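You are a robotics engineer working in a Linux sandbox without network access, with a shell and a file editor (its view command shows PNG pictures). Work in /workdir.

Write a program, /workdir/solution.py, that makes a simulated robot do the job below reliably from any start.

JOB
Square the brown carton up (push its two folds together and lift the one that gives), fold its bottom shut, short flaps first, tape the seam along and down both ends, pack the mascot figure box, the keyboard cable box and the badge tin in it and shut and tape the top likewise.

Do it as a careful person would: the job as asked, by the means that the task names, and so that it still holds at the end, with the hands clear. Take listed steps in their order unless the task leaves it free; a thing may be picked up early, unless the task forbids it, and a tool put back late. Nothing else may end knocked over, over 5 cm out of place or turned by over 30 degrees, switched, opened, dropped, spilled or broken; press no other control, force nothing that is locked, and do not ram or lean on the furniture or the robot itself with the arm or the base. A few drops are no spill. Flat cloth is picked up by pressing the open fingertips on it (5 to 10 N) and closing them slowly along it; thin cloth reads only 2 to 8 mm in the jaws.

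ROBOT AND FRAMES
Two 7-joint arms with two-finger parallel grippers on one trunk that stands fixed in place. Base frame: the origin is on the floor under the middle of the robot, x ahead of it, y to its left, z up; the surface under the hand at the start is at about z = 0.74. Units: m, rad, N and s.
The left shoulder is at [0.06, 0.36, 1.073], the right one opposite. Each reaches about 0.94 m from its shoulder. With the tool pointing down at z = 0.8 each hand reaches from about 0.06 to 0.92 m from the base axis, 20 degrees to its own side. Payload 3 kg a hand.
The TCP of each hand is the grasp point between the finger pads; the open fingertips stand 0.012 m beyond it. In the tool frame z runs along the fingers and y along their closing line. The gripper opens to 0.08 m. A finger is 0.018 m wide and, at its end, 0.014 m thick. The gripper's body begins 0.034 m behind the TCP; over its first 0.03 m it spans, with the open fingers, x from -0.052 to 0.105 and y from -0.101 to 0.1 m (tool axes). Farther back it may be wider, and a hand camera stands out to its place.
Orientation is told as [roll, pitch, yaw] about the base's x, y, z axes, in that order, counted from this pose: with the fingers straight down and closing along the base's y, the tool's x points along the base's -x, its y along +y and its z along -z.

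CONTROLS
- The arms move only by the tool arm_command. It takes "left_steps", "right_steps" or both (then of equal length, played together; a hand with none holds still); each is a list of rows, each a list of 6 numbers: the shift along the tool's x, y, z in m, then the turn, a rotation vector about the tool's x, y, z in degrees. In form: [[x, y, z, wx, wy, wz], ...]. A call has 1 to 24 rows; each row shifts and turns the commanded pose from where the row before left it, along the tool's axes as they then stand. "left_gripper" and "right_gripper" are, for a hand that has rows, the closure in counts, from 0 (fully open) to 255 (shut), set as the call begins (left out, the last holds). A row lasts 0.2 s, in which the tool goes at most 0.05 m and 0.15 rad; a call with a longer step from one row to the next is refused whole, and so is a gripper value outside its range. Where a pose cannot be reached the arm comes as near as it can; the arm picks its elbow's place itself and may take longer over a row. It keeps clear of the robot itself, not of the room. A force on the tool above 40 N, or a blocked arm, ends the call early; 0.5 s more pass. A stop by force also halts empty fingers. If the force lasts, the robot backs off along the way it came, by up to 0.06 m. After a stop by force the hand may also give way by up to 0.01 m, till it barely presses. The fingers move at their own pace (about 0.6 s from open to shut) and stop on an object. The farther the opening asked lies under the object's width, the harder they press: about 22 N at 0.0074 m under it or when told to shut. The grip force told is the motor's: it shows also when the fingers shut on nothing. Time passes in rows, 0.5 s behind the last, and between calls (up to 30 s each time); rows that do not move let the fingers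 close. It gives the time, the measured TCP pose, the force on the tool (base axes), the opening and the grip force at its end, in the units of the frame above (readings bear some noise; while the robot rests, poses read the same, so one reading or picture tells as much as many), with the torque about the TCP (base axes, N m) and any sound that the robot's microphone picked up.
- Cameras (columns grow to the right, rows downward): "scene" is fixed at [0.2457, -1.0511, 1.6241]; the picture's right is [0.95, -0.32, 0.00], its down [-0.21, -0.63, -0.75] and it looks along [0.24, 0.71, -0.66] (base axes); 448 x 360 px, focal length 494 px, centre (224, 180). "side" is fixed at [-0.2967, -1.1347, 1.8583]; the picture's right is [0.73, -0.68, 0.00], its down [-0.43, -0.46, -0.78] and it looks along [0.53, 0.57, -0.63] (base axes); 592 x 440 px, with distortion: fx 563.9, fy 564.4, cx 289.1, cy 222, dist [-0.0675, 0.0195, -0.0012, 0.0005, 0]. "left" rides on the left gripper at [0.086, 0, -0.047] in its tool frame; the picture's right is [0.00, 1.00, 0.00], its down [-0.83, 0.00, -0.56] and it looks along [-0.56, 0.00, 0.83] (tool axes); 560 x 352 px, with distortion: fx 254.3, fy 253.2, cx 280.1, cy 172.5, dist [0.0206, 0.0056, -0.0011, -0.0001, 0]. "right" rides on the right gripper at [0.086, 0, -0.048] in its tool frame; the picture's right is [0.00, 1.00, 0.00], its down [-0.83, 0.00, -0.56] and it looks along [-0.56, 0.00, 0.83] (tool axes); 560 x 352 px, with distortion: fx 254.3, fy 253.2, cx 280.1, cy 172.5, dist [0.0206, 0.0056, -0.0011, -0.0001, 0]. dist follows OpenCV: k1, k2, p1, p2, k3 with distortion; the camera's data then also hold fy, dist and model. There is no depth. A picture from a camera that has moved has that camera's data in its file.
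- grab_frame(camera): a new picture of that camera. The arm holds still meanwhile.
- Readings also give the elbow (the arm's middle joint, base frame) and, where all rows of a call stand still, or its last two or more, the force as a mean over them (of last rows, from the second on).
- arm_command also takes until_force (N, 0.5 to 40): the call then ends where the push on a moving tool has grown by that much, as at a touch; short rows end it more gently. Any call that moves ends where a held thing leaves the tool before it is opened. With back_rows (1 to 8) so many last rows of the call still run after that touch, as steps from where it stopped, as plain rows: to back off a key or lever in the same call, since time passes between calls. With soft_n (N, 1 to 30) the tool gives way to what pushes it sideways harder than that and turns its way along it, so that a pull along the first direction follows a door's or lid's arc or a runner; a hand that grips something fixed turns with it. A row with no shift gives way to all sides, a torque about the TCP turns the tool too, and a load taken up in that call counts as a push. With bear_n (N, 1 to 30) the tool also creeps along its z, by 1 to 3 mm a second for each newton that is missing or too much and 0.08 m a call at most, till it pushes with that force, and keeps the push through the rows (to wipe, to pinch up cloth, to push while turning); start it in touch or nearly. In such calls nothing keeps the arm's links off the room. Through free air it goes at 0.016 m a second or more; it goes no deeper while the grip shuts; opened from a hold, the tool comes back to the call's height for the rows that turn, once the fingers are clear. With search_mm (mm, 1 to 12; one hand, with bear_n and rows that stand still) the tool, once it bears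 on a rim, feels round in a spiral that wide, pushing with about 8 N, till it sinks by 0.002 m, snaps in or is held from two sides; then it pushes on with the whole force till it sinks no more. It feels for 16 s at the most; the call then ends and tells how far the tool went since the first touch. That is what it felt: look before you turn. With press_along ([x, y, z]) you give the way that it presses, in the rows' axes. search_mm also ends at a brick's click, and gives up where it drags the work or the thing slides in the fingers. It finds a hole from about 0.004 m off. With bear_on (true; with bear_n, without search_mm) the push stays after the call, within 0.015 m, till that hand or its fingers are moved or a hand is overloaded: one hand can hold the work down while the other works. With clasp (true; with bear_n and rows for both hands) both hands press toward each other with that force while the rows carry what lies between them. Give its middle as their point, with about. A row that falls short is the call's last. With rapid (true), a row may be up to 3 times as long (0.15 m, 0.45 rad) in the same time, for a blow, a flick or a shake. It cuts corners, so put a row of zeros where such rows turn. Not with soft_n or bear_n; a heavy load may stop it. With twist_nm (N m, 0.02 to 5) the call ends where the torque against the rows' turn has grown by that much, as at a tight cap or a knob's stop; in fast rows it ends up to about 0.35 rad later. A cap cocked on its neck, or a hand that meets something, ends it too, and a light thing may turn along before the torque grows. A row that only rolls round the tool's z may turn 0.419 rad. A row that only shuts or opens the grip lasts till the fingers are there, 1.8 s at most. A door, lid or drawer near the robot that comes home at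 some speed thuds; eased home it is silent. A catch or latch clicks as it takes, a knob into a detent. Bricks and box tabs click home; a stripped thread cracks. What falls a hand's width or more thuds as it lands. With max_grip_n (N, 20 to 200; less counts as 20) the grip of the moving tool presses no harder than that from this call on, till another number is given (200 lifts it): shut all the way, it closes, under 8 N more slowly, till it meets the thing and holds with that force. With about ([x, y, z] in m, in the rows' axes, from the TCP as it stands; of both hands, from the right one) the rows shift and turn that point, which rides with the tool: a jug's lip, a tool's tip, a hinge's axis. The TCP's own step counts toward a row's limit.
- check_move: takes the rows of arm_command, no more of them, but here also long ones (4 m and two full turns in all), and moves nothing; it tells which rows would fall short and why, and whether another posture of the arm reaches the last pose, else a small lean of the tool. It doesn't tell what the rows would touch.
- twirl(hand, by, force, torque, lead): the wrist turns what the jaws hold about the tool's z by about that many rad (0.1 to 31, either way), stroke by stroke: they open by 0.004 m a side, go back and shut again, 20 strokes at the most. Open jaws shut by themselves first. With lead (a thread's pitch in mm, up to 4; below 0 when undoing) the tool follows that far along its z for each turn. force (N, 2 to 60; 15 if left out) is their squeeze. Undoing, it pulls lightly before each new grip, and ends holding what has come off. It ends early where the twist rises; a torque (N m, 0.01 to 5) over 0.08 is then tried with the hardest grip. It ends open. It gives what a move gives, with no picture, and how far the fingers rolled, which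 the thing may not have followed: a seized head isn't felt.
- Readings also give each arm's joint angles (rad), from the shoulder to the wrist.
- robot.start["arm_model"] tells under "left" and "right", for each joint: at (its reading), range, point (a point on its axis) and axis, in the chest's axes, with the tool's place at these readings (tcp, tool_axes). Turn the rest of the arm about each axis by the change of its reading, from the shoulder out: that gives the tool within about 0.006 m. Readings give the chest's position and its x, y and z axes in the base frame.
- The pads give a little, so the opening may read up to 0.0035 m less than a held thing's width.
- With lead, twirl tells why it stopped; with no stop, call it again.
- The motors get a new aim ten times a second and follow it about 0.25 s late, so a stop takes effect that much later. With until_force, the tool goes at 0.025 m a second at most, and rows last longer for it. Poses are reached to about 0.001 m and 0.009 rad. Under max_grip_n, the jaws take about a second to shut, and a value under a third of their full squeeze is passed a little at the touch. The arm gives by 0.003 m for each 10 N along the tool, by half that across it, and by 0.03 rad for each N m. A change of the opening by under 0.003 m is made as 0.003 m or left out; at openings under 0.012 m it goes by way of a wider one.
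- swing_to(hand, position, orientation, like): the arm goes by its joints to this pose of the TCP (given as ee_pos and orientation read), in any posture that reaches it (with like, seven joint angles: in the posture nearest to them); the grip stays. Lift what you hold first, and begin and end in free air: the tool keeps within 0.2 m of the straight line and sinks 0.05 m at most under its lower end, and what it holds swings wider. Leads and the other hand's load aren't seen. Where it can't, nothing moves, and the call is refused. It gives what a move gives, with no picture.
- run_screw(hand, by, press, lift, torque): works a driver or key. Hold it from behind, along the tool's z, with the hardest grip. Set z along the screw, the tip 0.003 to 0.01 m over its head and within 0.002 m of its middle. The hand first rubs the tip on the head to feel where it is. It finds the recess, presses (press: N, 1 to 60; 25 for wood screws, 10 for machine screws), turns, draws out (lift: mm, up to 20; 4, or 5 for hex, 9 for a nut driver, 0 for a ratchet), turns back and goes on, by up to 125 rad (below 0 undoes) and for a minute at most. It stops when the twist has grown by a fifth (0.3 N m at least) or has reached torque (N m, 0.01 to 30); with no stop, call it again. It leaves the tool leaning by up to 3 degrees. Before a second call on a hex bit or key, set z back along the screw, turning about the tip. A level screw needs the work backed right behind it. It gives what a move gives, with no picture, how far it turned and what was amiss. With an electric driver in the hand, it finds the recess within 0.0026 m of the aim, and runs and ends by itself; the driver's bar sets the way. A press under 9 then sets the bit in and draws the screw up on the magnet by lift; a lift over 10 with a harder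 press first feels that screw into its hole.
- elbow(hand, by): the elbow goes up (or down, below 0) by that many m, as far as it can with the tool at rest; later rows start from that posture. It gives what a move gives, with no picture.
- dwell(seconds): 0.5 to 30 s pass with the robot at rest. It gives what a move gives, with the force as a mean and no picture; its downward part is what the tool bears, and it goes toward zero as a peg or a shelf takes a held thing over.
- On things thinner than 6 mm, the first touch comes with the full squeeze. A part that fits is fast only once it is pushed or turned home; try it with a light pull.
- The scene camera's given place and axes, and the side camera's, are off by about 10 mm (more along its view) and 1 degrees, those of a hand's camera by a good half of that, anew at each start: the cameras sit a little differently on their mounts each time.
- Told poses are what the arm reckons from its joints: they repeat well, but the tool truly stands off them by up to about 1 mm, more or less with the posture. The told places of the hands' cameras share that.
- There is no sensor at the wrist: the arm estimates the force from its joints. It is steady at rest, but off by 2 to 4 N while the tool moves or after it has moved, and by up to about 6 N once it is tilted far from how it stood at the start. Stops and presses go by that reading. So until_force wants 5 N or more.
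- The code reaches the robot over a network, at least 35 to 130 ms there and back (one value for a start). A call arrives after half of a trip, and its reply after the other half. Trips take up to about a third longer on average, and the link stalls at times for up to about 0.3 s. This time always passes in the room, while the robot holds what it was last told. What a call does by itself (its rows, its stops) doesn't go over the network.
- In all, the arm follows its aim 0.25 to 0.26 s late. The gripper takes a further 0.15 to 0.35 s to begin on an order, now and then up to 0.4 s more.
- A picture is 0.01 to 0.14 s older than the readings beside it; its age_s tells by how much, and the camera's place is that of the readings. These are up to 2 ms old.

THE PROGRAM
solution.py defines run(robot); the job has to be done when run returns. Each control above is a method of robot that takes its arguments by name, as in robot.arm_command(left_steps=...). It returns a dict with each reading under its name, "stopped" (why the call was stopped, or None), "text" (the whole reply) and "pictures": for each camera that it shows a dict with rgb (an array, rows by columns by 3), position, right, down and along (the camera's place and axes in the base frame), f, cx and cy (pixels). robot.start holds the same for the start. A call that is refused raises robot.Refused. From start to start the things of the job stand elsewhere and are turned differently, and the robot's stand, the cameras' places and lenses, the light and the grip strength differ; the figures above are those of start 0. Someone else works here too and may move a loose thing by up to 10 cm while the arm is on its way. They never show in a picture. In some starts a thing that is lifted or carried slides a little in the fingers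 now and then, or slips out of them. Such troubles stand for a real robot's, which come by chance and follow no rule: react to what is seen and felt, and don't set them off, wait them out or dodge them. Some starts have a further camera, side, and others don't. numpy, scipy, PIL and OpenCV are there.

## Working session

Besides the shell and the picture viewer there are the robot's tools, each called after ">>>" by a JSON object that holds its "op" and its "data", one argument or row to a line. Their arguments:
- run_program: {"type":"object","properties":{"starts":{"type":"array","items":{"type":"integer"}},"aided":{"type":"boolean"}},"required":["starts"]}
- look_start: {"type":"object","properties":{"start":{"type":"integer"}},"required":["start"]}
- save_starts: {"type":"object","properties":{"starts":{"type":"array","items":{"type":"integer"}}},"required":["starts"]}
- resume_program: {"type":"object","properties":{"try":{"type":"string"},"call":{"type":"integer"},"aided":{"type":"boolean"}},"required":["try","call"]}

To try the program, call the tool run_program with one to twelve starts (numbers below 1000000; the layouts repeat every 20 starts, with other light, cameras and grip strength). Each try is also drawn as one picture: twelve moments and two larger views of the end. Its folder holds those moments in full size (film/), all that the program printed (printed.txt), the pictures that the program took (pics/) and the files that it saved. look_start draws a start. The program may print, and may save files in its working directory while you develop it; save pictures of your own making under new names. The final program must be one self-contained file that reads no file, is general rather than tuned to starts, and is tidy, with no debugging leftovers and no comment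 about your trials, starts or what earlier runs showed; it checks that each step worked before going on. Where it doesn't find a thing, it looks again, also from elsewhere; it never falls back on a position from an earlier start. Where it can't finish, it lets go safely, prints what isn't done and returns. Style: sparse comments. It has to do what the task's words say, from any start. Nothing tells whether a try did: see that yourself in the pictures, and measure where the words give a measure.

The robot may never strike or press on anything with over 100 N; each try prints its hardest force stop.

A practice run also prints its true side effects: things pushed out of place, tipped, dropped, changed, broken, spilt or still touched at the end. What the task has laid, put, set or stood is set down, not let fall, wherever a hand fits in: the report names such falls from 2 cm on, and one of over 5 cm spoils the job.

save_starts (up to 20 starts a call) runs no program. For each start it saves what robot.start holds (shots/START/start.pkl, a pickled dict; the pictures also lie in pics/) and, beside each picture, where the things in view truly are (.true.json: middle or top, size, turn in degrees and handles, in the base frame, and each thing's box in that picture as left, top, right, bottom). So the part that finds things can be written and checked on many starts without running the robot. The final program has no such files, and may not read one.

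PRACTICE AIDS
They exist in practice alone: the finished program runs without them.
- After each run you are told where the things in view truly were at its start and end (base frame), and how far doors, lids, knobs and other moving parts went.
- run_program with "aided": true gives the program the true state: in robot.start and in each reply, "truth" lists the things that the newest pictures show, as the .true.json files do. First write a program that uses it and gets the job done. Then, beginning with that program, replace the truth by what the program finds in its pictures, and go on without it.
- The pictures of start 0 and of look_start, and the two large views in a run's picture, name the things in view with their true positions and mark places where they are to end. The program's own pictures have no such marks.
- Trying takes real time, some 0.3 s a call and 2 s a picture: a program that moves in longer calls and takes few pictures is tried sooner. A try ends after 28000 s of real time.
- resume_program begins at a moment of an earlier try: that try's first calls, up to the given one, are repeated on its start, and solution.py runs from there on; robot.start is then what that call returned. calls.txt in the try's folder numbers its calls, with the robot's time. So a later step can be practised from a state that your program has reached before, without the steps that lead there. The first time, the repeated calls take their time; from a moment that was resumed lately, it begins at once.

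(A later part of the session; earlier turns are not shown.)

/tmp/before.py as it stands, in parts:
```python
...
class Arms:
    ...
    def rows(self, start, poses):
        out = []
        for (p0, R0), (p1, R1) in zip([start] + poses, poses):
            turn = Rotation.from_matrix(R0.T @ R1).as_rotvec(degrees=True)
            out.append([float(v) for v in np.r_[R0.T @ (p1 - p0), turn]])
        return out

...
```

```bash
cd /workdir; cat src/dev.py; cat mkm.sh final.sh; cat tools/g.sh tools/w.sh tools/s.sh; sed -n 1,200p tools/emu.py
```

```text
# ================================================================ DEV ONLY
import json, pickle, base64, traceback
np.set_printoptions(precision=3, suppress=True, linewidth=170)
TRUTH, JOB = {}, []
_log, _rows, _notes, _looks = (open(f, 'w') for f in ('truth.jsonl', 'rows.jsonl', 'notes.txt', 'looks.jsonl'))
def _take(o, name='', n=0, w=0):
    tr = o.get('truth')
    if isinstance(tr, dict): tr = tr.get('things', tr)
    for t in tr or []: TRUTH[t['name']] = dict(t, k=n)
    if name == 'grab_frame': _log.write(json.dumps({'k': n, 'things': tr, 'w': w}) + '\n'); _log.flush()
_call = Arms.call
def _dev_call(self, name, **args):
    q0 = {h: list(self.now[h + '_joint angles']) for h in HANDS}; t0 = self.now['t']
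    self.n = getattr(self, 'n', 0) + 1
    o = _call(self, name, **args); _take(o, name, self.n, self.width(args['camera']) if 'camera' in args else 0)
    if name in ('arm_command', 'swing_to'):
        _rows.write(json.dumps([self.n, name, args, q0, {h: list(o[h + '_joint angles']) for h in HANDS}, o['t'] - t0, [str(v) for k, v in o.items() if 'reach' in k]]) + '\n'); _rows.flush()
        if any('reach' in k for k in o) or o['stopped'] and 'until_force' not in args: note('STOP', o['stopped'], [k + str(v) for k, v in o.items() if 'reach' in k])
        if any(k in str(o.get('heard', '')) for k in ('thud', 'crack')): note('HEARD', o['heard'])
    return o
Arms.call = _dev_call
def cart():
    s = ' '.join(f"{n[13:].replace(' flap','').replace(' bottom','B').replace(' top','T').replace(' wall','W')}={t['now']:.0f}" for n, t in sorted(TRUTH.items()) if 'now' in t and n.startswith('brown'))
    c = TRUTH.get('brown carton', {})
    return f"C{c.get('centre')} {c.get('yaw')} {c.get('tilt')} {s}" if c else ''
def note(tag, *a):
    A = JOB[0].arms
    f = lambda x: f'({x.x:.3f},{x.y:.3f},{x.yaw:.0f})' if isinstance(x, Place) else f'{x:.3f}' if isinstance(x, (float, np.floating)) else str(x.round(1)) if isinstance(x, np.ndarray) else str(x)
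    if tag in ('SPOT', 'LATE') and TRUTH: a = a + (true_error(a[0] if tag == 'SPOT' else None, a[tag == 'SPOT']),)
    if tag == 'SPOT' and a[0] == 'tape gun' and TRUTH: t = TRUTH['red tape gun']; a = a + (getattr(a[1], 'tipped', ''), getattr(a[1], 'share', ''), 'true', t['centre'], t['yaw'], t['tilt'])
    if tag == 'HOLD' and TRUTH: a = (a[0], a[1] and np.r_[a[1][0], a[1][1] * 1000], 'true', true_hold(A))
    s = f"{getattr(A, 'n', 0)} {tag} " + ' '.join(map(f, a))
    _notes.write(f"{s} | t={A.now['t']:.0f} F{A.force('left').round()}{A.force('right').round()} {cart()} q" + ' '.join(str(vec(*A.now[h + '_joint angles']).round(1)) for h in HANDS) + '\n'); _notes.flush()
def true_box(up):
    c = TRUTH['brown carton']; a = heading(c['yaw']); n = np.cross(Z, a) * (1 if up == 'bottom' else -1)
    w = [TRUTH.get(f'brown carton {k} wall') for k in ('left', 'right', 'back')]
    al = max((x for x in w[:2] if x), key=lambda x: x['k'])['now']
    return Place(*(vec(*c['centre']) + 0.0767 * sin(al) * n + 0.075 * cos(al) * a)[:2], c['yaw'])
def true_error(what, p):
    try:
        up = getattr(p, 'up', None)
        if up in RIM: t = true_box(up)
        elif up == 'flat':
            t = max((TRUTH.get(n, {'k': -1}) for n in ('brown carton inside', 'brown carton')), key=lambda t: t['k'])
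            t = Place(*t['top'][:2], t['yaw']).moved(.075, .045) if 'top' in t else Place(*t['centre'][:2], t['yaw']).moved(.075)
        else:
            t = min((TRUTH[n] for n in ('red tape gun', *ITEMS) if n in TRUTH), key=lambda t: np.hypot(t['centre'][0] - p.x, t['centre'][1] - p.y))
            t = Place(*t['centre'][:2], t['yaw'])
        if getattr(p, 'tipped', 0): p = Place(p.x, p.y, p.yaw + 21.7 * p.tipped / 90)
        d = p.at() - t.at()
        return f'err {d @ p.u * 1000:.0f},{d @ p.v * 1000:.0f},{wrap(p.yaw - t.yaw, 180):.1f}'
    except Exception as e: return '?'
def true_hold(A):
    t = TRUTH['red tape gun']; p, R = A.pose('right'); H, R0 = on_handle(GUN_LEAN)
    c = R0 @ R.T @ (vec(*t['centre']) - p); want = vec(0, 0, .029) - H
    Q = Rotation.from_rotvec(np.cross(unit(want), unit(c))).as_rotvec(degrees=True)
    return vec(GUN_LEAN + Q[1], Q[2], (np.linalg.norm(want) - np.linalg.norm(c)) * 1000)
_spot, _moved = Job.spot, Job.moved_to
def _dump(kind, near, found, n0):
    P = lambda p: p and {k: np.asarray(v).tolist() for k, v in p.__dict__.items() if k not in ('u', 'v', 'spot')}
    _looks.write(json.dumps([kind, n0, JOB[0].arms.n, P(near), P(found)]) + '\n'); _looks.flush(); return found
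def spot(self, what, near, *a): n0 = self.arms.n; return _dump(what, near, _spot(self, what, near, *a), n0)
def moved_to(self, near, *a): n0 = self.arms.n; return _dump('late', near, _moved(self, near, *a), n0)
Job.spot, Job.moved_to = spot, moved_to
def freeze(x):
    if isinstance(x, Place): return ('PLACE', dict(x.__dict__))
    if isinstance(x, dict): return {k: freeze(v) for k, v in x.items() if k not in ('arms', 'views')}
    return type(x)(map(freeze, x)) if type(x) in (list, tuple) else x
def thaw(x):
    if type(x) is tuple and len(x) == 2 and isinstance(x[0], str) and x[0] == 'PLACE':
        p = Place(0, 0, 0); p.__dict__.update(x[1]); return p
    if isinstance(x, dict): return {k: thaw(v) for k, v in x.items()}
    return type(x)(map(thaw, x)) if type(x) in (list, tuple) else x
NAMES = 'survey square foldB tapeB flip masc keyb badg foldT tapeT park'.split()
def run(robot):
    J = Job(robot); JOB.append(J); A = J.arms; first, last = 0, len(NAMES)
    if 'RESUME' in globals():
        name, A.n, A.aim, job, truth = thaw(pickle.loads(base64.b64decode(RESUME)))
        J.__dict__.update(job); TRUTH.update(truth); first = NAMES.index(name)
        if 'AT' in globals(): A.n, A.aim = AT, {h: A.pose(h) for h in HANDS}; exec(globals().get('AFTER', ''))
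    else: _take(robot.start); A.n = 0
    if globals().get('UNTIL'): last = NAMES.index(UNTIL) + 1
    for tag, (name, step) in list(zip(NAMES, J.steps()))[first:last]:
        pickle.dump(freeze((tag, A.n, A.aim, J.__dict__, TRUTH)), open(f'state_{tag}.pkl', 'wb')); note('====', tag)
        if not J.attempt(name, step): return print('NOT DONE', tag)
    print('Done')
#!/bin/bash
cd /workdir && ./mk.sh src/base.py src/shapes.py src/view.py src/sight.py src/steps.py src/dev.py && { [ -z "$1" ] || tools/res.sh "$@"; }
#!/bin/bash
cd /workdir && cat src/base.py src/shapes.py src/view.py src/sight.py src/steps.py | grep -vE '^\s*note\(' > solution.py && python3 - <<'P'
import ast,re,builtins,collections
s=open('solution.py').read(); t=ast.parse(s); compile(s,'s','exec')
assert 'note' not in s.replace('Notes where',''), 'note left'
words=collections.Counter(re.findall(r'[A-Za-z_]\w*',s))
defs=set()
for n in ast.walk(t):
    if isinstance(n,(ast.FunctionDef,ast.ClassDef)): defs.add(n.name)
    if isinstance(n,ast.Name) and isinstance(n.ctx,ast.Store): defs.add(n.id)
    if isinstance(n,ast.arg): defs.add(n.arg)
    if isinstance(n,ast.alias): defs.add(n.asname or n.name)
    if isinstance(n,ast.ExceptHandler) and n.name: defs.add(n.name)
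print('once only:',[d for d in defs if words[d]<2])
print('undefined:',{n.id for n in ast.walk(t) if isinstance(n,ast.Name) and n.id not in defs and not hasattr(builtins,n.id)})
for f in ast.walk(t):
    if isinstance(f,ast.FunctionDef):
        st={n.id for n in ast.walk(f) if isinstance(n,ast.Name) and isinstance(n.ctx,ast.Store)}|{a.arg for a in f.args.args}
        ld={n.id for n in ast.walk(f) if isinstance(n,ast.Name) and isinstance(n.ctx,ast.Load)}
        u=st-ld-{'_','self'}
        if u: print('unused in',f.name,u)
print(len(s.splitlines()),'lines; longest',max(map(len,s.splitlines())))
P
#!/bin/bash
# g.sh run pattern [cols]: matching notes, without forces/truth unless cols given
for d in runs/$1*; do echo "== $d"; grep -E "$2" $d/notes.txt | { if [ -z "$3" ]; then sed -e 's/ | t=.*//'; else sed -e 's/ q\[.*//' | cut -c1-$3; fi; } | sed -e 's/  */ /g' -e 's/\[ /[/g' -e 's/\. / /g' -e 's/\.\]/]/g' | cut -c1-${3:-130}; done
#!/bin/bash
# w.sh run from to: notes between two calls, with right joints
awk -v a=$2 -v b=$3 '$1>=a && $1<=b && $2!="share" && $2!="ring"' runs/$1*/notes.txt | sed -e 's/ | t=[0-9]* F\[[^]]*\]/ F/' -e 's/ C\[\([^]]*\)\] \([-0-9.]*\).* q\[[^]]*\]/ C\2 q/' -e 's/  */ /g' -e 's/\[ /[/g' -e 's/\. / /g' -e 's/\.\]/]/g' -e 's/rip[rip, ]*rip/R/' -e 's/; the commanded[^[]*//' -e 's/hand out of reach, approached as far as the arm can//' | cut -c1-${4:-150}
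#!/bin/bash
grep -vE " (share|ring) " runs/$1*/notes.txt | sed -e 's/ | t=\([0-9]*\) F\[[^]]*\]\(\[[^]]*\]\).* q\[[^]]*\] / t\1 \2 /' -e 's/  */ /g' | cut -c1-170 | head -${2:-20}
exec(open('tools/env.py').read())
def spinv(ax,a):
    K=np.array([[0,-ax[2],ax[1]],[ax[2],0,-ax[0]],[-ax[1],ax[0],0]]); return np.eye(3)+np.sin(a)[:,None,None]*K+(1-np.cos(a))[:,None,None]*(K@K)
def jacv(A,q):
    n=len(q); R=np.tile(np.eye(3),(n,1,1)); t=np.zeros((n,3)); P=[];W=[]
    for i in range(7):
        p=R@A.pt[i]+t; W.append(R@A.ax[i]); P.append(p); R=R@spinv(A.ax[i],q[:,i]-A.at[i]); t=p-R@A.pt[i]
    tcp=R@A.tcp+t; W=np.stack(W,1); P=np.stack(P,1)
    return np.concatenate([np.cross(W,tcp[:,None]-P),W],2).transpose(0,2,1),tcp,R@A.R,P
def dense(poses,step=.03,ang=.1):
    out=[poses[0]]
    for a,b in zip(poses,poses[1:]):
        out+=between(a,b,max(1,int(np.ceil(max(np.linalg.norm(b[0]-a[0])/step,Rotation.from_matrix(a[1].T@b[1]).magnitude()/ang)))))
    return out
def follow(A,q,poses):
    q=np.atleast_2d(q).copy(); Q=[];PP=[];E=[]
    for p,R in poses:
        for it in range(5):
            J,tcp,Rq,P=jacv(A,q); e=np.concatenate([p-tcp,Rotation.from_matrix(R@Rq.transpose(0,2,1)).as_rotvec()],1)
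            Ji=J.transpose(0,2,1)@np.linalg.inv(J@J.transpose(0,2,1)+1e-5*np.eye(6)); dq=(Ji@e[...,None])[...,0]
            push=np.maximum(0,A.lo+.3-q)-np.maximum(0,q-A.hi+.3); push[:,3]=0
            if it>=2 and (it==4 or not push.any()) and np.abs(e).max()<1e-3: break
            if it<3:
                nl=push-(Ji@(J@push[...,None]))[...,0]; dq+=nl*np.minimum(.6,.05/(np.linalg.norm(nl,axis=1,keepdims=True)+1e-9))
            q+=dq*np.minimum(1,.3/(np.abs(dq).max(1,keepdims=True)+1e-9))
        Q.append(q.copy()); PP.append(np.concatenate([P,tcp[:,None]],1)); E.append(np.linalg.norm(e,axis=1))
    return np.stack(Q,1),np.stack(PP,1),np.stack(E,1)
def margins(A,Q,E):
    m=np.minimum(Q-A.lo,A.hi-Q); m[...,3]=np.minimum(m[...,3]*3,Q[...,3]-.6)
    return np.where(E.max(1)<.004,m.min((1,2)),-9),m.min(1).argmin(1)+1
def hold(roller,f,phi,ug,beta,cam):
    u,v=-cos(phi)*Z-sin(phi)*f,sin(phi)*Z-cos(phi)*f; w=np.cross(u,v)
    return roller+(ug-.1415)*u+.033*v,frame(sin(beta)*u-cos(beta)*w,y=v*cam)
def tpath(b,end,ug,beta,cam,d=1):
    K=[(-.16,.05,-20),(-.14,-.055,-44),(-.116,-.055,-44),(-.116,0,-40),(-.105,.01,-25),(-.07,.01,-10),(.04,.01,15),(.1,.01,40),(.116,0,52),(.116,-.078,52),(.116,-.078,36),(.15,-.07,36),(.15,.04,15)]
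    return dense([hold(b.at(s*d,0,RIM[end]+.006+h),b.u*d,f,ug,beta,cam) for s,h,f in K])
def balls(A,q):
    """sphere centres (n,k,3) and radii of an arm"""
    J,tcp,R,P=jacv(A,q); z=R[:,:,2]; out=[];rad=[]
    def seg(a,b,r,n):
        for k in np.linspace(0,1,n): out.append(a+(b-a)*k); rad.append(r)
    seg(P[:,1],P[:,2],.07,5); seg(P[:,3],P[:,3],.075,1); a5=J[:,3:,4]; seg(P[:,3],P[:,4]-.25*a5,.065,3); seg(P[:,4]-.2*a5,P[:,4],.06,4)
    a6=J[:,3:,5]; seg(P[:,4]-.04*a6,P[:,4]+.05*a6,.055,2)
    seg(tcp-.26*z,tcp-.13*z,.05,4); seg(tcp-.067*z-.075*R[:,:,1],tcp-.067*z+.075*R[:,:,1],.036,5); seg(tcp-.058*z+.09*R[:,:,0],tcp,.022,1)
    return np.stack(out,1),np.array(rad)
def between_arms(ql,qr):
    a,ra=balls(ARM['left'],ql); b,rb=balls(ARM['right'],qr)
    d=np.linalg.norm(a[:,:,None]-b[:,None],axis=3)-ra[:,None]-rb
    return d.min((1,2))
def to_body(A,q):
    a,r=balls(A,q); a,r=a[:,8:],r[8:]; d=[]
    for c,rr,top in (((.06,.36),.075,1.1),((.06,-.36),.075,1.1),((-.18,0),.025,1.7)):
        d.append(np.hypot(np.hypot(a[...,0]-c[0],a[...,1]-c[1]),np.maximum(a[...,2]-top,0))-rr-r)
    return np.min(d,0).min(1)
EASY=vec(0,0,0,2.2,0,1,0)
def natural(A,pose,via=()):
    p,R,_=A.fk(EASY); Q,PP,E=follow(A,EASY,dense([(p,R),*via,pose])); return Q[:,-1]
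```

```bash
cd /workdir; tools/g.sh 087 'STOP|TROUBLE|HEARD|====' | cut -c1-170; grep -A12 '==== badg' runs/087_start121/notes.txt | cut -c1-420
```

```text
== runs/087_start114
0 ==== survey
18 ==== square
54 ==== foldB
114 ==== tapeB
273 ==== flip
312 ==== masc
353 ==== keyb
379 ==== badg
405 ==== foldT
451 ==== tapeT
610 ==== park
== runs/087_start117
0 ==== survey
18 ==== square
41 ==== foldB
101 ==== tapeB
263 ==== flip
302 ==== masc
344 ==== keyb
371 ==== badg
397 ==== foldT
443 ==== tapeT
606 ==== park
== runs/087_start118
0 ==== survey
18 ==== square
54 ==== foldB
114 ==== tapeB
267 TROUBLE the roller does not get over the edge
325 TROUBLE the tape gun has slipped out
421 ==== flip
460 ==== masc
501 ==== keyb
528 ==== badg
570 ==== foldT
616 ==== tapeT
771 TROUBLE the roller does not get over the edge
867 ==== park
== runs/087_start121
0 ==== survey
18 ==== square
41 ==== foldB
101 ==== tapeB
260 ==== flip
299 ==== masc
340 ==== keyb
366 ==== badg
373 STOP None ['left hand out of reach, approached as far as the arm canrow 6 (row 6: the arm would meet the other arm; short by 0
373 TROUBLE left hand out of reach, approached as far as the arm can
384 STOP None ['left hand out of reach, approached as far as the arm canrow 6 (row 6: the arm would meet the other arm; short by 0
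384 TROUBLE left hand out of reach, approached as far as the arm can
395 STOP None ['left hand out of reach, approached as far as the arm canrow 6 (row 6: the arm would meet the other arm; short by 0
395 TROUBLE left hand out of reach, approached as far as the arm can
406 STOP None ['left hand out of reach, approached as far as the arm canrow 6 (row 6: the arm would meet the other arm; short by 0
406 TROUBLE left hand out of reach, approached as far as the arm can
417 STOP None ['left hand out of reach, approached as far as the arm canrow 6 (row 6: the arm would meet the other arm; short by 0
417 TROUBLE left hand out of reach, approached as far as the arm can
366 ==== badg | t=617 F[ 0. -0.  0.][ 2. -1. -1.] C[0.466, -0.132, 0.792] 90.0 90 backB=90 backT=-0 backW=90 frontB=90 frontT=0 leftB=90 leftT=-1 leftW=90 rightB=90 rightT=-1 rightW=90 q[ 0.8 -0.  -0.1  2.   0.   1.2 -0.4] [ 0.2 -0.4  0.   2.3  0.   1.2 -0.9]
369 share top 0.906 [ 0.1 -1.6 -1.4  1.4 -2.4] | t=620 F[ 0. -1.  0.][ 1. -1. -1.] C[0.466, -0.132, 0.792] 90.0 90 backB=90 backT=-0 backW=90 frontB=90 frontT=0 leftB=90 leftT=-1 leftW=90 rightB=90 rightT=-1 rightW=90 q[ 0.8 -0.  -0.1  2.   0.   1.2 -0.4] [ 0.2 -0.4  0.   2.3  0.   1.2 -0.9]
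369 SPOT carton (0.545,-0.130,90) err 1,-2,0.2 | t=620 F[ 0. -1.  0.][ 1. -1. -1.] C[0.466, -0.132, 0.792] 90.0 90 backB=90 backT=-0 backW=90 frontB=90 frontT=0 leftB=90 leftT=-1 leftW=90 rightB=90 rightT=-1 rightW=90 q[ 0.8 -0.  -0.1  2.   0.   1.2 -0.4] [ 0.2 -0.4  0.   2.3  0.   1.2 -0.9]
369 home (0.545,-0.127,91) 0.035 0.035 | t=620 F[ 0. -1.  0.][ 1. -1. -1.] C[0.466, -0.132, 0.792] 90.0 90 backB=90 backT=-0 backW=90 frontB=90 frontT=0 leftB=90 leftT=-1 leftW=90 rightB=90 rightT=-1 rightW=90 q[ 0.8 -0.  -0.1  2.   0.   1.2 -0.4] [ 0.2 -0.4  0.   2.3  0.   1.2 -0.9]
372 REFUSED left | t=625 F[-0. -1.  0.][ 1. -1. -2.] C[0.466, -0.132, 0.792] 90.0 90 backB=90 backT=-0 backW=90 frontB=90 frontT=0 leftB=90 leftT=-1 leftW=90 rightB=90 rightT=-1 rightW=90 q[ 0.8 -0.  -0.1  2.   0.   1.2 -0.4] [-0.  -0.5 -0.   2.4  0.3  1.3 -0.6]
373 STOP None ['left hand out of reach, approached as far as the arm canrow 6 (row 6: the arm would meet the other arm; short by 0.029 m and 0.017 rad)'] | t=627 F[ 0. -0. -1.][ 1. -1. -2.] C[0.466, -0.132, 0.792] 90.0 90 backB=90 backT=-0 backW=90 frontB=90 frontT=0 leftB=90 leftT=-1 leftW=90 rightB=90 rightT=-1 rightW=90 q[ 0.8  0.8  0.1  0.8 -0.1  1.7 -0.2] [-0.  -0.5 -0.   2.4  0.3  1.3 -0.6]
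373 TROUBLE left hand out of reach, approached as far as the arm can | t=627 F[ 0. -0. -1.][ 1. -1. -2.] C[0.466, -0.132, 0.792] 90.0 90 backB=90 backT=-0 backW=90 frontB=90 frontT=0 leftB=90 leftT=-1 leftW=90 rightB=90 rightT=-1 rightW=90 q[ 0.8  0.8  0.1  0.8 -0.1  1.7 -0.2] [-0.  -0.5 -0.   2.4  0.3  1.3 -0.6]
380 share top 0.907 [ 0.1 -0.7 -1.6  1.3 -2.4] | t=633 F[ 0. -1.  0.][ 2. -1. -2.] C[0.466, -0.132, 0.792] 90.0 90 backB=90 backT=-0 backW=90 frontB=90 frontT=0 leftB=90 leftT=-1 leftW=90 rightB=90 rightT=-1 rightW=90 q[ 0.6 -0.   0.   2.   0.   1.2 -0.4] [ 0.2 -0.4  0.   2.3  0.   1.2 -0.9]
380 SPOT carton (0.545,-0.130,90) err 2,-2,0.2 | t=633 F[ 0. -1.  0.][ 2. -1. -2.] C[0.466, -0.132, 0.792] 90.0 90 backB=90 backT=-0 backW=90 frontB=90 frontT=0 leftB=90 leftT=-1 leftW=90 rightB=90 rightT=-1 rightW=90 q[ 0.6 -0.   0.   2.   0.   1.2 -0.4] [ 0.2 -0.4  0.   2.3  0.   1.2 -0.9]
380 home (0.545,-0.127,91) 0.035 0.035 | t=633 F[ 0. -1.  0.][ 2. -1. -2.] C[0.466, -0.132, 0.792] 90.0 90 backB=90 backT=-0 backW=90 frontB=90 frontT=0 leftB=90 leftT=-1 leftW=90 rightB=90 rightT=-1 rightW=90 q[ 0.6 -0.   0.   2.   0.   1.2 -0.4] [ 0.2 -0.4  0.   2.3  0.   1.2 -0.9]
383 REFUSED left | t=637 F[-1. -0. -1.][ 0. -0. -2.] C[0.466, -0.132, 0.792] 90.0 90 backB=90 backT=-0 backW=90 frontB=90 frontT=0 leftB=90 leftT=-1 leftW=90 rightB=90 rightT=-1 rightW=90 q[ 0.6 -0.   0.   2.   0.   1.2 -0.4] [-0.  -0.5 -0.   2.4  0.3  1.3 -0.6]
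384 STOP None ['left hand out of reach, approached as far as the arm canrow 6 (row 6: the arm would meet the other arm; short by 0.029 m and 0.017 rad)'] | t=639 F[-1. -1. -1.][ 1. -1. -2.] C[0.466, -0.132, 0.792] 90.0 90 backB=90 backT=-0 backW=90 frontB=90 frontT=0 leftB=90 leftT=-1 leftW=90 rightB=90 rightT=-1 rightW=90 q[ 0.8  0.8  0.1  0.8 -0.1  1.7 -0.2] [-0.  -0.5 -0.   2.4  0.3  1.3 -0.6]
384 TROUBLE left hand out of reach, approached as far as the arm can | t=639 F[-1. -1. -1.][ 1. -1. -2.] C[0.466, -0.132, 0.792] 90.0 90 backB=90 backT=-0 backW=90 frontB=90 frontT=0 leftB=90 leftT=-1 leftW=90 rightB=90 rightT=-1 rightW=90 q[ 0.8  0.8  0.1  0.8 -0.1  1.7 -0.2] [-0.  -0.5 -0.   2.4  0.3  1.3 -0.6]
```

```bash
cd /workdir; cat src/view.py src/sight.py
```

```text
# ---------------------------------------------------------------- pictures

# ranges of log(red / green) and log(blue / green), counted from the table top's
COLOURS = {'brown': ((0.035, 0.62), (-1.2, 0.05)), 'red': ((0.36, 3), (-0.12, 0.6)), 'purple': ((-0.2, 0.4), (0.5, 3)),
           'teal': ((-3, -0.4), (0, 1)), 'plain': ((-0.3, -0.07), (0.12, 0.48)), 'orange': ((0.16, 0.7), (-1.5, -0.16))}


class View:
    """An undistorted picture from a hand's camera."""

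    def __init__(self, hand, picture, opening=0.08):
        self.hand = hand
        self.focal, self.centre = vec(picture['f'], picture.get('fy', picture['f'])), vec(picture['cx'], picture['cy'])
        lens = np.array([[self.focal[0], 0, self.centre[0]], [0, self.focal[1], self.centre[1]], [0, 0, 1]])
        self.size = picture['rgb'].shape[1::-1]
        maps = cv2.initUndistortRectifyMap(lens, vec(*picture.get('dist', (0, 0, 0, 0))), None, lens, self.size, cv2.CV_32FC1)
        self.rgb = cv2.remap(np.ascontiguousarray(picture['rgb']), *maps, cv2.INTER_CUBIC, borderMode=cv2.BORDER_REPLICATE)
        self.smooth = cv2.GaussianBlur(self.rgb.astype(np.float32), (0, 0), 0.8)
        logs = np.log(cv2.GaussianBlur(self.smooth, (0, 0), 0.8) + 4)
        self.tint = logs[..., ::2] - logs[..., 1:2]
        axes = np.column_stack([picture[k] for k in ('right', 'down', 'along')])
        self.told = self.eye, self.axes = vec(*picture['position']), Rotation.from_matrix(axes).as_matrix()
        rays = self.rays(np.stack(np.meshgrid(*map(np.arange, self.size)), -1))
        free = (rays[..., 1] < 0.29) | (np.abs(rays[..., 0]) < 5.1 * opening - 0.12)
        self.free = np.pad(free[4:-4, 4:-4], 4).astype(np.float32)

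    def rays(self, pixels):
        return np.concatenate([(pixels - self.centre) / self.focal, np.ones_like(pixels[..., :1])], -1)

    def mounted(self, error):
        return self.told[0] + self.told[1] @ error[3:], self.told[1] @ Rotation.from_rotvec(error[:3]).as_matrix()

    def correct(self, error, table_tint):
        self.eye, self.axes = self.mounted(error)
        self.tint -= table_tint
        return self

    def project(self, points):
        q = (points - self.eye) @ self.axes
        return q[..., :2] / np.maximum(q[..., 2:], 1e-3) * self.focal + self.centre

    def sees(self, points, faces=()):
        """Which points are in the picture, clear of the fingers and not behind one of the faces."""
        seen = sample(self.free, self.project(points)) > 0.99
        for corner, a, b in faces:
            normal, sight = np.cross(a, b), points - self.eye
            k = (corner - self.eye) @ normal / (sight @ normal + 1e-12)
            on = (self.eye + k[:, None] * sight - corner) @ np.linalg.pinv([a, b])
            seen &= ~((k < 0.985) & (np.abs(on - 0.5) < 0.5).all(1))
        return seen

    def mask(self, colour):
        low, high = np.transpose(COLOURS[colour])
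        return ((self.tint > low) & (self.tint < high)).all(-1).astype(np.float32)

    def likeness(self, colour):
        """Highest on the borders of what has the colour, and lower within it."""
        mask = cv2.GaussianBlur(self.mask(colour), (0, 0), 2.2)
        return (0.4 * mask + 4.4 * np.hypot(*np.gradient(mask))) * self.free

    def edges_near(self, points, tangents, reach):
        """For each point of a line: the picture's normal, the best edge along it, and whether there is one."""
        pixels = self.project(points)
        along = self.project(points + 0.002 * tangents) - pixels
        along /= np.linalg.norm(along, axis=1, keepdims=True) + 1e-9
        normal, steps = along[:, ::-1] * (-1, 1), np.arange(-reach - 2, reach + 3)
        strip = pixels[:, None] + steps[:, None] * normal[:, None]
        profile = np.mean([sample(self.smooth, strip + k * along[:, None]) for k in (-3, -1.5, 0, 1.5, 3)], 0)
        slope = (profile[:, 2:] - profile[:, :-2]) / (profile[:, 2:] + profile[:, :-2] + 30)
        strength = np.hypot(slope.mean(-1), 5 * slope.std(-1))
        before, here, after = strength[:, :-2], strength[:, 1:-1], strength[:, 2:]
        peak = (here >= before) & (here > after) & (here > 0.02)
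        offsets = steps[2:-2] + (after - before) / np.maximum(4 * here - 2 * before - 2 * after, 1e-6)
        best = np.argmax(peak * np.sqrt(np.minimum(here, 0.12)) * np.exp(-0.7 * (steps[2:-2] / reach) ** 2), 1)
        rows = np.arange(len(points))
        return normal, pixels + offsets[rows, best, None] * normal, peak[rows, best]


def sample(image, pixels):
    flat = np.clip(pixels, -9, 9999).astype(np.float32).reshape(len(pixels), -1, 2)
    return cv2.remap(image, flat, None, cv2.INTER_LINEAR).reshape(pixels.shape[:-1] + image.shape[2:])


def mount_errors(views):
    """How each hand's camera truly sits, from the features that the views share."""
    sift, found = cv2.SIFT_create(2000, contrastThreshold=0.012, enable_precise_upscale=True), []
    for view in views:
        grey = cv2.cvtColor(view.rgb, cv2.COLOR_RGB2GRAY)
        keys, marks = sift.detectAndCompute(cv2.convertScaleAbs(grey, alpha=130 / np.median(grey)), view.free.astype(np.uint8))
        found.append((view.rays(cv2.KeyPoint_convert(keys)), marks))
    pairs = [(i, j, found[i][0][a.queryIdx], found[j][0][a.trainIdx]) for i in range(len(views)) for j in range(i)
             for a, b in cv2.BFMatcher().knnMatch(found[i][1], found[j][1], k=2) if a.distance < 0.75 * b.distance]
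    i, j, first, second = map(np.array, zip(*pairs))

    def misses(x):
        eyes, axes = map(np.array, zip(*[v.mounted(x.reshape(2, 6)[HANDS.index(v.hand)]) for v in views]))
        a, b, base = np.einsum('nij,nj->ni', axes[i], first), np.einsum('nij,nj->ni', axes[j], second), eyes[i] - eyes[j]
        na, nb = np.cross(base, a), np.cross(base, b)
        return views[0].focal[0] * (na * b).sum(1) / np.sqrt((na * na + nb * nb).sum(1))

    x = np.zeros(12)
    for scale in (4, 1.5, 0.5):
        x = least_squares(lambda x: np.r_[misses(x), x / 0.03], x, loss='cauchy', f_scale=scale, x_scale=0.01).x
    return dict(zip(HANDS, x.reshape(2, 6)))


def table_tint(views):
    points = lattice((0.42, -0.65, TABLE), (0.8, 0.45, TABLE), 0.01)
    tints = np.vstack([sample(view.tint, view.project(points))[view.sees(points)] for view in views])
    crowd = (np.abs(tints[::50, None] - tints[::5]) < 0.025).all(2).sum(1)
    return np.median(tints[(np.abs(tints - tints[::50][np.argmax(crowd)]) < 0.035).all(1)], 0)


# ---------------------------------------------------------------- wire models: lines, and faces that may hide them

def loop(corners):
    return list(zip(corners, [*corners[1:], corners[0]]))


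def circle(centre, radius):
    return loop([centre + radius * 1.003 * heading(a) for a in range(0, 360, 10)])


def block(size, base=0, middle=vec(0, 0, 0)):
    foot = [middle + vec(su * size[0] / 2, sv * size[1] / 2, base) for su, sv in ((1, 1), (-1, 1), (-1, -1), (1, -1))]
    up = size[2] * Z
    return (loop(foot) + loop([p + up for p in foot]) + [(p, p + up) for p in foot],
            [(p, q - p, up) for p, q in loop(foot)] + [(foot[0] + up, foot[1] - foot[0], foot[3] - foot[0])])


def flat_model():
    quarter = np.array([(0.181, 0, 0), (0.181, 0.05, 0), (0.1775, 0.051, 0), (0.1775, 0.1262, 0), (0, 0.1262, 0)]) + 0.008 * Z
    return [(quarter[k] * (u, v, 1), quarter[k + 1] * (u, v, 1)) for k in (0, 2, 3) for u in (1, -1) for v in (1, -1)], []


def gun_model(tipped, red_only=False):
    def ring(radius):
        return circle(vec(*ROLL[:2], 0.005), radius)[2:16] if tipped == 180 else circle(vec(*ROLL[:2], 0.054), radius)

    handle, faces = block((0.128, 0.02, 0.028), 0.014, vec(-0.0885, -0.016, 0))
    plate = loop([vec(x, y, 1) / 1000 for x, y in ((-37.5, 23.5), (68, 24), (148, -45), (142, -55), (100, -45), (-37.5, -33))])
    lines = ring(0.037) + {0: handle[4:8], 90: handle[2::4] + handle[9:11], 180: handle[:3]}[tipped]
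    lines += [] if red_only else ring(0.0535) + {0: [], 90: plate[3:5], 180: plate}[tipped]
    p, R = gun_resting(ORIGIN, -TABLE, tipped)
    faces = np.array(faces + block((0.088, 0.088, 0.044), 0.007, ROLL * (1, 1, 0))[1]) @ R.T
    faces[:, 0] += p
    return p + np.array(lines) @ R.T, faces


def item_model(name, size, base):
    return (circle((base + size[2]) * Z, size[0] / 2), []) if 'tin' in name else block(size, base)


def leaflet_model():
    up = rot(X, -20) @ Z * 0.16
    left, right = vec(-0.21, 0, 0.001), vec(0.21, 0, 0.001)
    return [(left, right), (left, left + up), (right, right + up)], []


def carton_model(rim, skew, *angles):
    """Four lines for each flap (the short ones first), then the walls' lines."""
    lines, faces = [], []
    for side, angle in zip((X, -X, Y, -Y), angles):
        long = abs(side[1])
        hinge = side * (HINGE if long else END - BOARD / 2) + (rim + 0.004 * long) * Z
        half = np.cross(Z, side) * (END - 0.002 if long else HALF_WIDE - 0.002)
        out = FLAP * (cos(angle) * Z - sin(angle) * side)
        lines += loop([hinge - half, hinge + half, hinge + out + half, hinge + out - half])
        faces.append((hinge - half, 2 * half, out))
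    walls = block((2 * END - 0.002, 2 * FACE - 0.002, rim + 0.003), 0.001)
    shear = np.array([X, heading(90 + skew), Z])
    return np.array(lines + walls[0][:4] + walls[0][8:]) @ shear, np.array(faces + walls[1][:4]) @ shear


def tipped_model():
    """The open carton lying on a long wall, its shut end at the origin and its flaps along v."""
    lines, faces = (part @ rot(X, -90).T for part in carton_model(RIM['top'], 0, 0, 0, 0, 0))
    faces[:, 0] += FACE * Z
    return lines[showing((0, 0, 0, 0))] + FACE * Z, faces


def showing(angles):
    """Numbers of the carton model's lines that show as edges."""
    shut = min(angles[2:]) > 78
    return [4 * k + line for k, angle in enumerate(angles) for line in range(4)
            if not (line == 0 and angle < 25 or shut and (k < 2 or line == 2))] + list(range(16, 24))


def placed(model, x, y, yaw):
    lines, faces = (np.reshape(part, (-1, n, 3)) @ rot(Z, yaw).T for part, n in zip(model, (2, 3)))
    faces[:, 0] += (x, y, TABLE)
    return lines + (x, y, TABLE), faces


def stations(lines, spacing):
    """Evenly spaced stations on the lines: the line of each and how far along it."""
    ends = np.r_[0, np.cumsum(np.linalg.norm(lines[:, 1] - lines[:, 0], axis=1))]
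    at = np.interp(np.arange(spacing / 2, ends[-1], spacing), ends, np.arange(len(ends)))
    return at.astype(int), at[:, None] % 1


def points_on(lines, index, part):
    return lines[index, 0] * (1 - part) + lines[index, 1] * part


def sweep(views, colour, model, near, span, yaws, rival=0.85, step=0.005):
    """The few places within span of near at which the model's level lines best match the colour's borders."""
    lines = np.array(model[0])
    lines = lines[np.abs(lines[:, 0, 2] - lines[:, 1, 2]) < 0.9 * np.linalg.norm(lines[:, 0] - lines[:, 1], axis=1)]
    points = points_on(lines, *stations(lines, np.ptp(lines) / 14))
    levels = np.round(points[:, 2] / 0.008).astype(int)
    margin, n = int(np.linalg.norm(points[:, :2], axis=1).max() / step) + 2, 2 * int(span / step) + 1
    axis = (np.arange(n + 2 * margin) - margin - n // 2) * step
    grid = near.at() + axis[:, None, None] * X + axis[:, None] * Y
    images = [np.dstack([view.likeness(colour), view.free]) for view in views]
    maps = {k: sum(sample(image, view.project(grid + points[levels == k, 2].mean() * Z)) for view, image in zip(views, images))
            for k in set(levels)}
    found = []
    for yaw in yaws:
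        cells = np.round((points @ rot(Z, yaw).T)[:, :2] / step).astype(int) + margin
        total = sum(maps[k][i:i + n, j:j + n] for k, (i, j) in zip(levels, cells))
        score = total[..., 0] / (total[..., 1] + 0.15 * len(points) * len(views))
        i, j = np.unravel_index(np.argmax(score), score.shape)
        found.append((score[i, j], Place(*grid[margin + i, margin + j, :2], yaw)))
    best = []
    for score, place in sorted(found, key=lambda f: -f[0]):
        if score > rival * max(s for s, _ in found) and all(place.gap(other) > 0.025 for other in best):
            best.append(place)
    return best[:3]


def support(views, lines, faces, spacing=0.008):
    """How many of the stations in view lie on an edge of the pictures, and how many are in view."""
    index, part = stations(lines, spacing)
    points, tangents, counted = points_on(lines, index, part), directions(lines)[index], np.zeros(2)
    for view in views:
        seen = view.sees(points, faces)
        if seen.any():
            _, edges, found = view.edges_near(points[seen], tangents[seen], 2)
            counted += (found * np.exp(-((edges - view.project(points[seen])) ** 2).sum(1) / 8)).sum(), seen.sum()
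    return counted


def directions(lines):
    spans = lines[:, 1] - lines[:, 0]
    return spans / np.linalg.norm(spans, axis=1, keepdims=True)


def fit(views, build, start, doubt, reaches=(7, 4, 2, 2)):
    """Fits the model that build makes to the pictures' edges; gives its numbers and the share that matches."""
    x = start = vec(*start)
    index, part = stations(build(*x)[0], 0.008)
    for reach in reaches:
        lines, faces = build(*x)
        points, tangents, matches = points_on(lines, index, part), directions(lines)[index], []
        for view in views:
            seen = np.flatnonzero(view.sees(points, faces))
            if len(seen):
                normals, edges, found = view.edges_near(points[seen], tangents[seen], reach)
                matches.append((view, seen[found], normals[found], edges[found]))

        def misses(x):
            points = points_on(build(*x)[0], index, part)
            off = np.concatenate([[]] + [((view.project(points[k]) - edges) * normals).sum(1)
                                         for view, k, normals, edges in matches])
            return np.r_[(x - start) / doubt, 0.5 * off / (1 + (off / (0.6 + 0.25 * reach)) ** 2) ** 0.35]

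        x = least_squares(misses, x, x_scale=doubt, max_nfev=8).x
    hits, seen = support(views, *build(*x))
    return x, hits / (seen + 5)


# ---------------------------------------------------------------- finding things

# angles of the short and of the long flaps from upright
STATES = {'open': (0, 0), 'shorts': (61, 0), 'ajar': (86, 44), 'shut': (90, 90)}
MIDDLE, WHOLE_TABLE, NEARBY = Place(0.55, -0.12, 0), 0.55, 0.13
MATCH = 0.6


def locate(views, colour, model, near, span, yaws):
    """The best place for a rigid model, with the share of it that matches there."""
    seeds = sweep(views, colour, model, near, span, yaws) + [near] * (span <= NEARBY)
    fits = [fit(views, lambda *x: placed(model, *x), seed.spot[0], (0.02, 0.02, 10)) for seed in seeds]
    x, share = max(fits, key=lambda f: f[1], default=(near.spot[0], 0))
    note('share', colour, share)
    return Place(*x, share=share)


def if_sure(place, least=MATCH):
    return place if place.share > least else None


def brightness(views, points):
    seen = np.array([view.sees(points) for view in views])
    values = np.array([sample(view.smooth, view.project(points)).sum(1) for view in views])
    return (values * seen).sum(0) / np.maximum(seen.sum(0), 1e-6)


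def find_table_edge(views):
    xs = np.arange(0.21, 0.5, 0.005)
    light = vec(*[np.median(brightness(views, lattice((x, -0.5, TABLE), (x, 0.3, TABLE), 0.01))) for x in xs])
    return xs[np.argmax(light[4:] - light[:-4])] + 0.025


def find_leaflet(views):
    return if_sure(locate(views, 'plain', leaflet_model(), MIDDLE.moved(0.2), 0.35, range(-130, -49, 4)))


def find_tray(views):
    return if_sure(locate(views, 'plain', block(TRAY), MIDDLE.moved(0, 0.25), 0.35, range(0, 180, 5)))


def find_flat(views, near, span):
    """The heading of the flat carton runs from the fold that is nearer to the slits in its upper layer."""
    def slits(yaw):
        flat = Place(found.x, found.y, yaw)
        return min(brightness(views, np.array([flat.at(u, v, 0.01) for v in (-0.11, -0.09, -0.07, 0.07, 0.09, 0.11)])).mean()
                   for u in np.arange(-0.038, -0.021, 0.002))

    found = locate(views, 'brown', flat_model(), near, span, range(0, 180, 4))
    yaw = min((wrap(found.yaw + k + 90) - 90 for k in (0, 180)), key=slits)
    return if_sure(Place(found.x, found.y, yaw, share=found.share, up='flat'), 0.5)


def find_gun(views, near, span):
    """After a fall the tape gun may rest in any of its three ways."""
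    def trial(tipped, seed):
        x, share = fit(views, lambda *x: placed(gun_model(tipped), *x), seed.spot[0], (0.02, 0.02, 10))
        p, R = gun_resting(Place(*x), 0, tipped)
        handle = p + lattice((-0.12, -0.016, 0.029), (-0.05, -0.016, 0.029), 0.005) @ R.T
        red = max((sample(view.mask('red'), view.project(handle)) * view.sees(handle)).mean() for view in views)
        note('share', tipped, share, red)
        return Place(*x, share=share * min(1, 0.4 + red), tipped=tipped)

    found = [trial(0, near)]
    for tipped in (0, 90, 180):
        if max(gun.share for gun in found) < 0.8:
            seeds = sweep(views, 'red', gun_model(tipped, True), near, max(span, 0.3), range(-180, 180, 5), 0.7)
            found += [trial(tipped, seed) for seed in seeds]
    return if_sure(max(found, key=lambda gun: gun.share), 0.45)


def find_hold(view, hand):
    """Lean of the hand on the tape gun's handle and how far it has slid there, from the dark ring round the hub."""
    hub, radii = vec(*ROLL[:2], 0.054), np.arange(0.02, 0.054, 0.0002)
    p, R = on_handle(GUN_LEAN + 2)
    points = hub + radii[:, None, None] * np.array([heading(a) for a in range(0, 360, 4)])
    pixels = view.project(hand[0] + (points - p) @ R @ hand[1].T)
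    light = cv2.blur(sample(view.smooth, pixels).sum(-1), (1, 5)) + 10
    dark = light[10:-10] / np.minimum(light[:-20], light[20:])
    spokes = np.flatnonzero(dark.min(0) < 0.75)
    rays = view.rays(pixels[10 + dark.argmin(0)[spokes], spokes]) @ view.axes.T

    def misses(x):
        p, R = on_handle(x[0], x[1:])
        eye, sights = p + R @ hand[1].T @ (view.eye - hand[0]), rays @ hand[1] @ R.T
        off = (np.linalg.norm(eye + sights * (hub[2] - eye[2]) / sights[:, 2:] - hub, axis=1) - 0.037) / 0.0005
        return np.r_[(x - (GUN_LEAN + 2, 0, 0, 0)) / (8, 0.01, 0.005, 0.001), off / (1 + off ** 2) ** 0.35]

    best = least_squares(misses, vec(GUN_LEAN + 2, 0, 0, 0), x_scale=(1, 0.001, 0.001, 0.001))
    note('ring', best.x * (1, 1e3, 1e3, 1e3), (np.abs(best.fun[4:]) < 0.8).sum(), len(spokes))
    return (best.x[0], best.x[1:] * (1, 0, 1)) if (np.abs(best.fun[4:]) < 0.8).sum() > 30 else None


def find_item(views, near, span, name, tray):
    """The place has the size as the thing lies and the height of its foot."""
    def lying(size):
        base, place = TRAY[2], near
        for width in (span, 0.02):
            place = locate(views, ITEM_COLOURS[name], item_model(name, size, base), place, width,
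                           [0] if 'tin' in name else range(0, 180, 6))
            base = TRAY[2] * (not tray or distance(place.at(z=0.003), [solid(tray, TRAY)]) < 0.005)
        return Place(place.x, place.y, place.yaw * ('tin' not in name), size=size, base=base, share=place.share)

    a, b, c = ITEMS[name]
    flat = lying((a, b, c))
    on_edge = flat if 'tin' in name else lying((a, c, b))
    return if_sure(on_edge if on_edge.share > flat.share + 0.04 else flat)


def shows_inside(colour, views, box):
    """Whether something of the colour is seen through the carton's mouth."""
    mouth = lattice((-0.1, -0.07, RIM['top']), (0.1, 0.07, RIM['top']), 0.003) @ rot(Z, box.yaw).T + box.at()
    area = max((sample(view.mask(colour), view.project(mouth)) * view.sees(mouth)).sum() for view in views) * 0.003 ** 2
    note('inside', colour, area * 1e6)
    return area > 0.0002


def flap_angle(views, x, rim, k):
    """Tries one flap at all angles."""
    def score(angle):
        lines, faces = placed(carton_model(rim, *x[3:4 + k], angle, *x[5 + k:]), *x[:3])
        hits, seen = support(views, lines[4 * k + 1:4 * k + 4:1 + (angle > 78 and k > 1)], faces)
        facing = max(abs(unit(np.cross(*faces[k, 1:])) @ unit(view.eye - faces[k, 0])) for view in views)
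        return (hits + 4) / (seen + 16) * min(1, 0.7 + 3 * facing) - 0.002 * abs(angle - x[4 + k])

    return max(range(-6, 93, 3), key=score)


def fit_box(views, rim, x, *reaches):
    shown = showing(x[4:])

    def build(x, y, yaw, *shape):
        lines, faces = placed(carton_model(rim, *shape), x, y, yaw)
        return lines[shown], faces

    return fit(views, build, x, (0.02, 0.02, 10, 4 if x[4] < 25 else 0.3, 2, 2, 2, 2), *reaches)


def find_standing(views, near, span, end, state):
    """The place has the angles of the flaps: the short ones at +u and -u, then the long ones at +v and -v."""
    rim, fits = RIM[end], [(np.zeros(8), 0)]
    for name in sorted(STATES, key=lambda name: name != state):
        angles = np.repeat(STATES[name], 2)
        model = carton_model(rim, 0, *angles)[0][showing(angles)], []
        for seed in sweep(views, 'brown', model, near, span, range(0, 180, 4))[:2]:
            fits.append(fit_box(views, rim, (*seed.spot[0], 0, *angles)))
            x = fits[-1][0].copy()
            for k in (2, 3, 0, 1):
                x[4 + k] = flap_angle(views, x, rim, k) if k > 1 or max(x[6:]) < 25 else 88
            fits.append(fit_box(views, rim, (*x[:3], x[3] * (x[4] < 25), *x[4:]), (4, 2, 2)))
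        x, share = max(fits, key=lambda f: f[1])
        if share > MATCH + 0.1:
            break
    note('share', end, share, x[3:])
    return if_sure(Place(*x[:3], share=share, up=end, flaps=x[4:]))


def find_carton(views, near, span, ways, state):
    """Each way that it may rest is 'flat', 'side', or the end that is up."""
    best = None
    for up in ways:
        if up == 'flat':
            found = find_flat(views, near, span)
        elif up == 'side':
            found = if_sure(locate(views, 'brown', tipped_model(), near, span + 0.05, range(40, 141, 4)))
        else:
            found = find_standing(views, near, span, up, state)
        if found and (not best or found.share > best.share):
            best = Place(found.x, found.y, found.yaw, share=found.share, up=up, flaps=getattr(found, 'flaps', None))
        if best and best.share > MATCH + 0.1:
            break
    return best


def shows_tape(views, box):
    """Whether tape runs from down the carton's right end wall to beyond the middle of the seam."""
    top = RIM[box.up] + 0.007
    faces = placed(block((2 * END, 2 * FACE, top)), *box.spot[0])[1]

    def share(path):
        points = np.array([box.at(u, v, z) for u, z in path for v in (-0.008, 0.008)])
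        return np.max([view.sees(points, faces) * sample(view.mask('orange'), view.project(points))
                       for view in views], 0).mean()

    seam = share([(u, top) for u in np.arange(-0.102, 0.01, 0.002)])
    wall = share([(-END, top - z) for z in np.arange(0.01, 0.045, 0.002)])
    note('tape', seam, wall)
    return seam > 0.94 and wall > 0.8
```

```bash
cd /workdir; grep -E ' survey ' runs/087_start121/notes.txt | cut -c1-220; grep -E '^(0|18) share' runs/087_start121/notes.txt | cut -c1-60; python3 - <<'P'
import json
for l in open('runs/087_start121/rows.jsonl'):
    r=json.loads(l)
    if 370<=r[0]<=374: print(r[0],r[1],str(r[2])[:400],r[6])
P
cat runs/086_start121/printed.txt | head -30; ls runs/087_start121 runs/087_start121/pics | head -50
```

```text
0 ==== survey | t=0 F[0. 0. 0.][0. 0. 0.] C[0.544, -0.041, 0.742] -106.0 0 backB=0 backT=0 backW=178 frontB=0 frontT=0 leftB=0 leftT=0 leftW=2 rightW=2 q[ 0.1 -0.4  0.1  2.6  0.   0.9  0.1] [ 0.4 -0.1  0.1  2.2  0.   1. 
18 survey (0.524,-0.112,-106) (0.620,-0.411,13) (0.610,0.197,95) (0.705,0.199,92) (0.574,-0.428,-0) (0.705,0.199,91) (0.845,-0.159,-80) 0.400 | t=14 F[-2. -1.  0.][-0.  0. -1.] C[0.544, -0.041, 0.742] -106.0 0 backB=0 ba
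18 share plain 0.890 | t=14 F[-2. -1.  0.][-0.  0. -1.] C[0.
18 share plain 0.908 | t=14 F[-2. -1.  0.][-0.  0. -1.] C[0.
18 share brown 0.859 | t=14 F[-2. -1.  0.][-0.  0. -1.] C[0.
18 share 0 0.186 0.000 | t=14 F[-2. -1.  0.][-0.  0. -1.] C[
18 share 0 0.913 1.000 | t=14 F[-2. -1.  0.][-0.  0. -1.] C[
18 share purple 0.891 | t=14 F[-2. -1.  0.][-0.  0. -1.] C[0
18 share purple 0.891 | t=14 F[-2. -1.  0.][-0.  0. -1.] C[0
18 share purple 0.687 | t=14 F[-2. -1.  0.][-0.  0. -1.] C[0
18 share purple 0.687 | t=14 F[-2. -1.  0.][-0.  0. -1.] C[0
18 share teal 0.873 | t=14 F[-2. -1.  0.][-0.  0. -1.] C[0.5
18 share teal 0.872 | t=14 F[-2. -1.  0.][-0.  0. -1.] C[0.5
18 share teal 0.741 | t=14 F[-2. -1.  0.][-0.  0. -1.] C[0.5
18 share teal 0.743 | t=14 F[-2. -1.  0.][-0.  0. -1.] C[0.5
18 share red 0.571 | t=14 F[-2. -1.  0.][-0.  0. -1.] C[0.54
18 share red 0.607 | t=14 F[-2. -1.  0.][-0.  0. -1.] C[0.54
370 swing_to {'hand': 'right', 'position': [0.447907906459371, -0.31998586100002324, 1.1273735500644022], 'like': [0.10279015105511669, 0.2, 0.0, 2.2, 0.0, 0.9, -0.3573272374773036], 'orientation': [0.29264779888736725, -0.03290581669700421, 0.46011738853242035]} []
371 arm_command {'right_steps': [[0.0, 0.0, 0.0, 0.0, 0.0, 0.0]]} []
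373 arm_command {'left_steps': [[-0.03950217178671486, -0.014187486167572625, 0.003069245447715351, -0.2960717393911461, 1.33408194270794, 0.8544931381472549], [-0.039769352047530925, -0.013609621361648016, 0.0020744761634305256, -0.2960717393911467, 1.3340819427079404, 0.8544931381472523], [-0.04000465035730074, -0.013022861319435988, 0.0010768658622927725, -0.29607173939114606, 1.3340819427079398, 0.85449313814 ['row 6 (row 6: the arm would meet the other arm; short by 0.029 m and 0.017 rad)']
374 arm_command {'left_steps': [[0.0, 0.0, 0.0, 0.0, 0.0, 0.0], [0.0, 0.0, 0.0, 0.0, 0.0, 0.0]], 'left_gripper': 0} []
An attempt to pack the badge tin failed: left hand out of reach, approached as far as the arm can
An attempt to pack the badge tin failed: left hand out of reach, approached as far as the arm can
An attempt to pack the badge tin failed: left hand out of reach, approached as far as the arm can
An attempt to pack the badge tin failed: left hand out of reach, approached as far as the arm can
An attempt to pack the badge tin failed: left hand out of reach, approached as far as the arm can
Not done: pack the badge tin; fold the top shut; tape the top; take the hands away
runs/087_start121:
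calls.txt
film
film.png
looks.jsonl
notes.txt
pics
printed.txt
rows.jsonl
solution.py
state_badg.pkl
state_flip.pkl
state_foldB.pkl
state_keyb.pkl
state_masc.pkl
state_square.pkl
state_survey.pkl
state_tapeB.pkl
truth.jsonl

runs/087_start121/pics:
000_left.json
000_left.png
000_right.json
000_right.png
000_scene.json
000_scene.png
000_side.json
000_side.png
005_left.json
005_left.png
006_right.json
006_right.png
009_left.json
009_left.png
010_right.json
010_right.png
012_left.json
012_left.png
013_right.json
013_right.png
016_left.json
016_left.png
017_right.json
017_right.png
019_left.json
019_left.png
020_right.json
020_right.png
025_left.json
```

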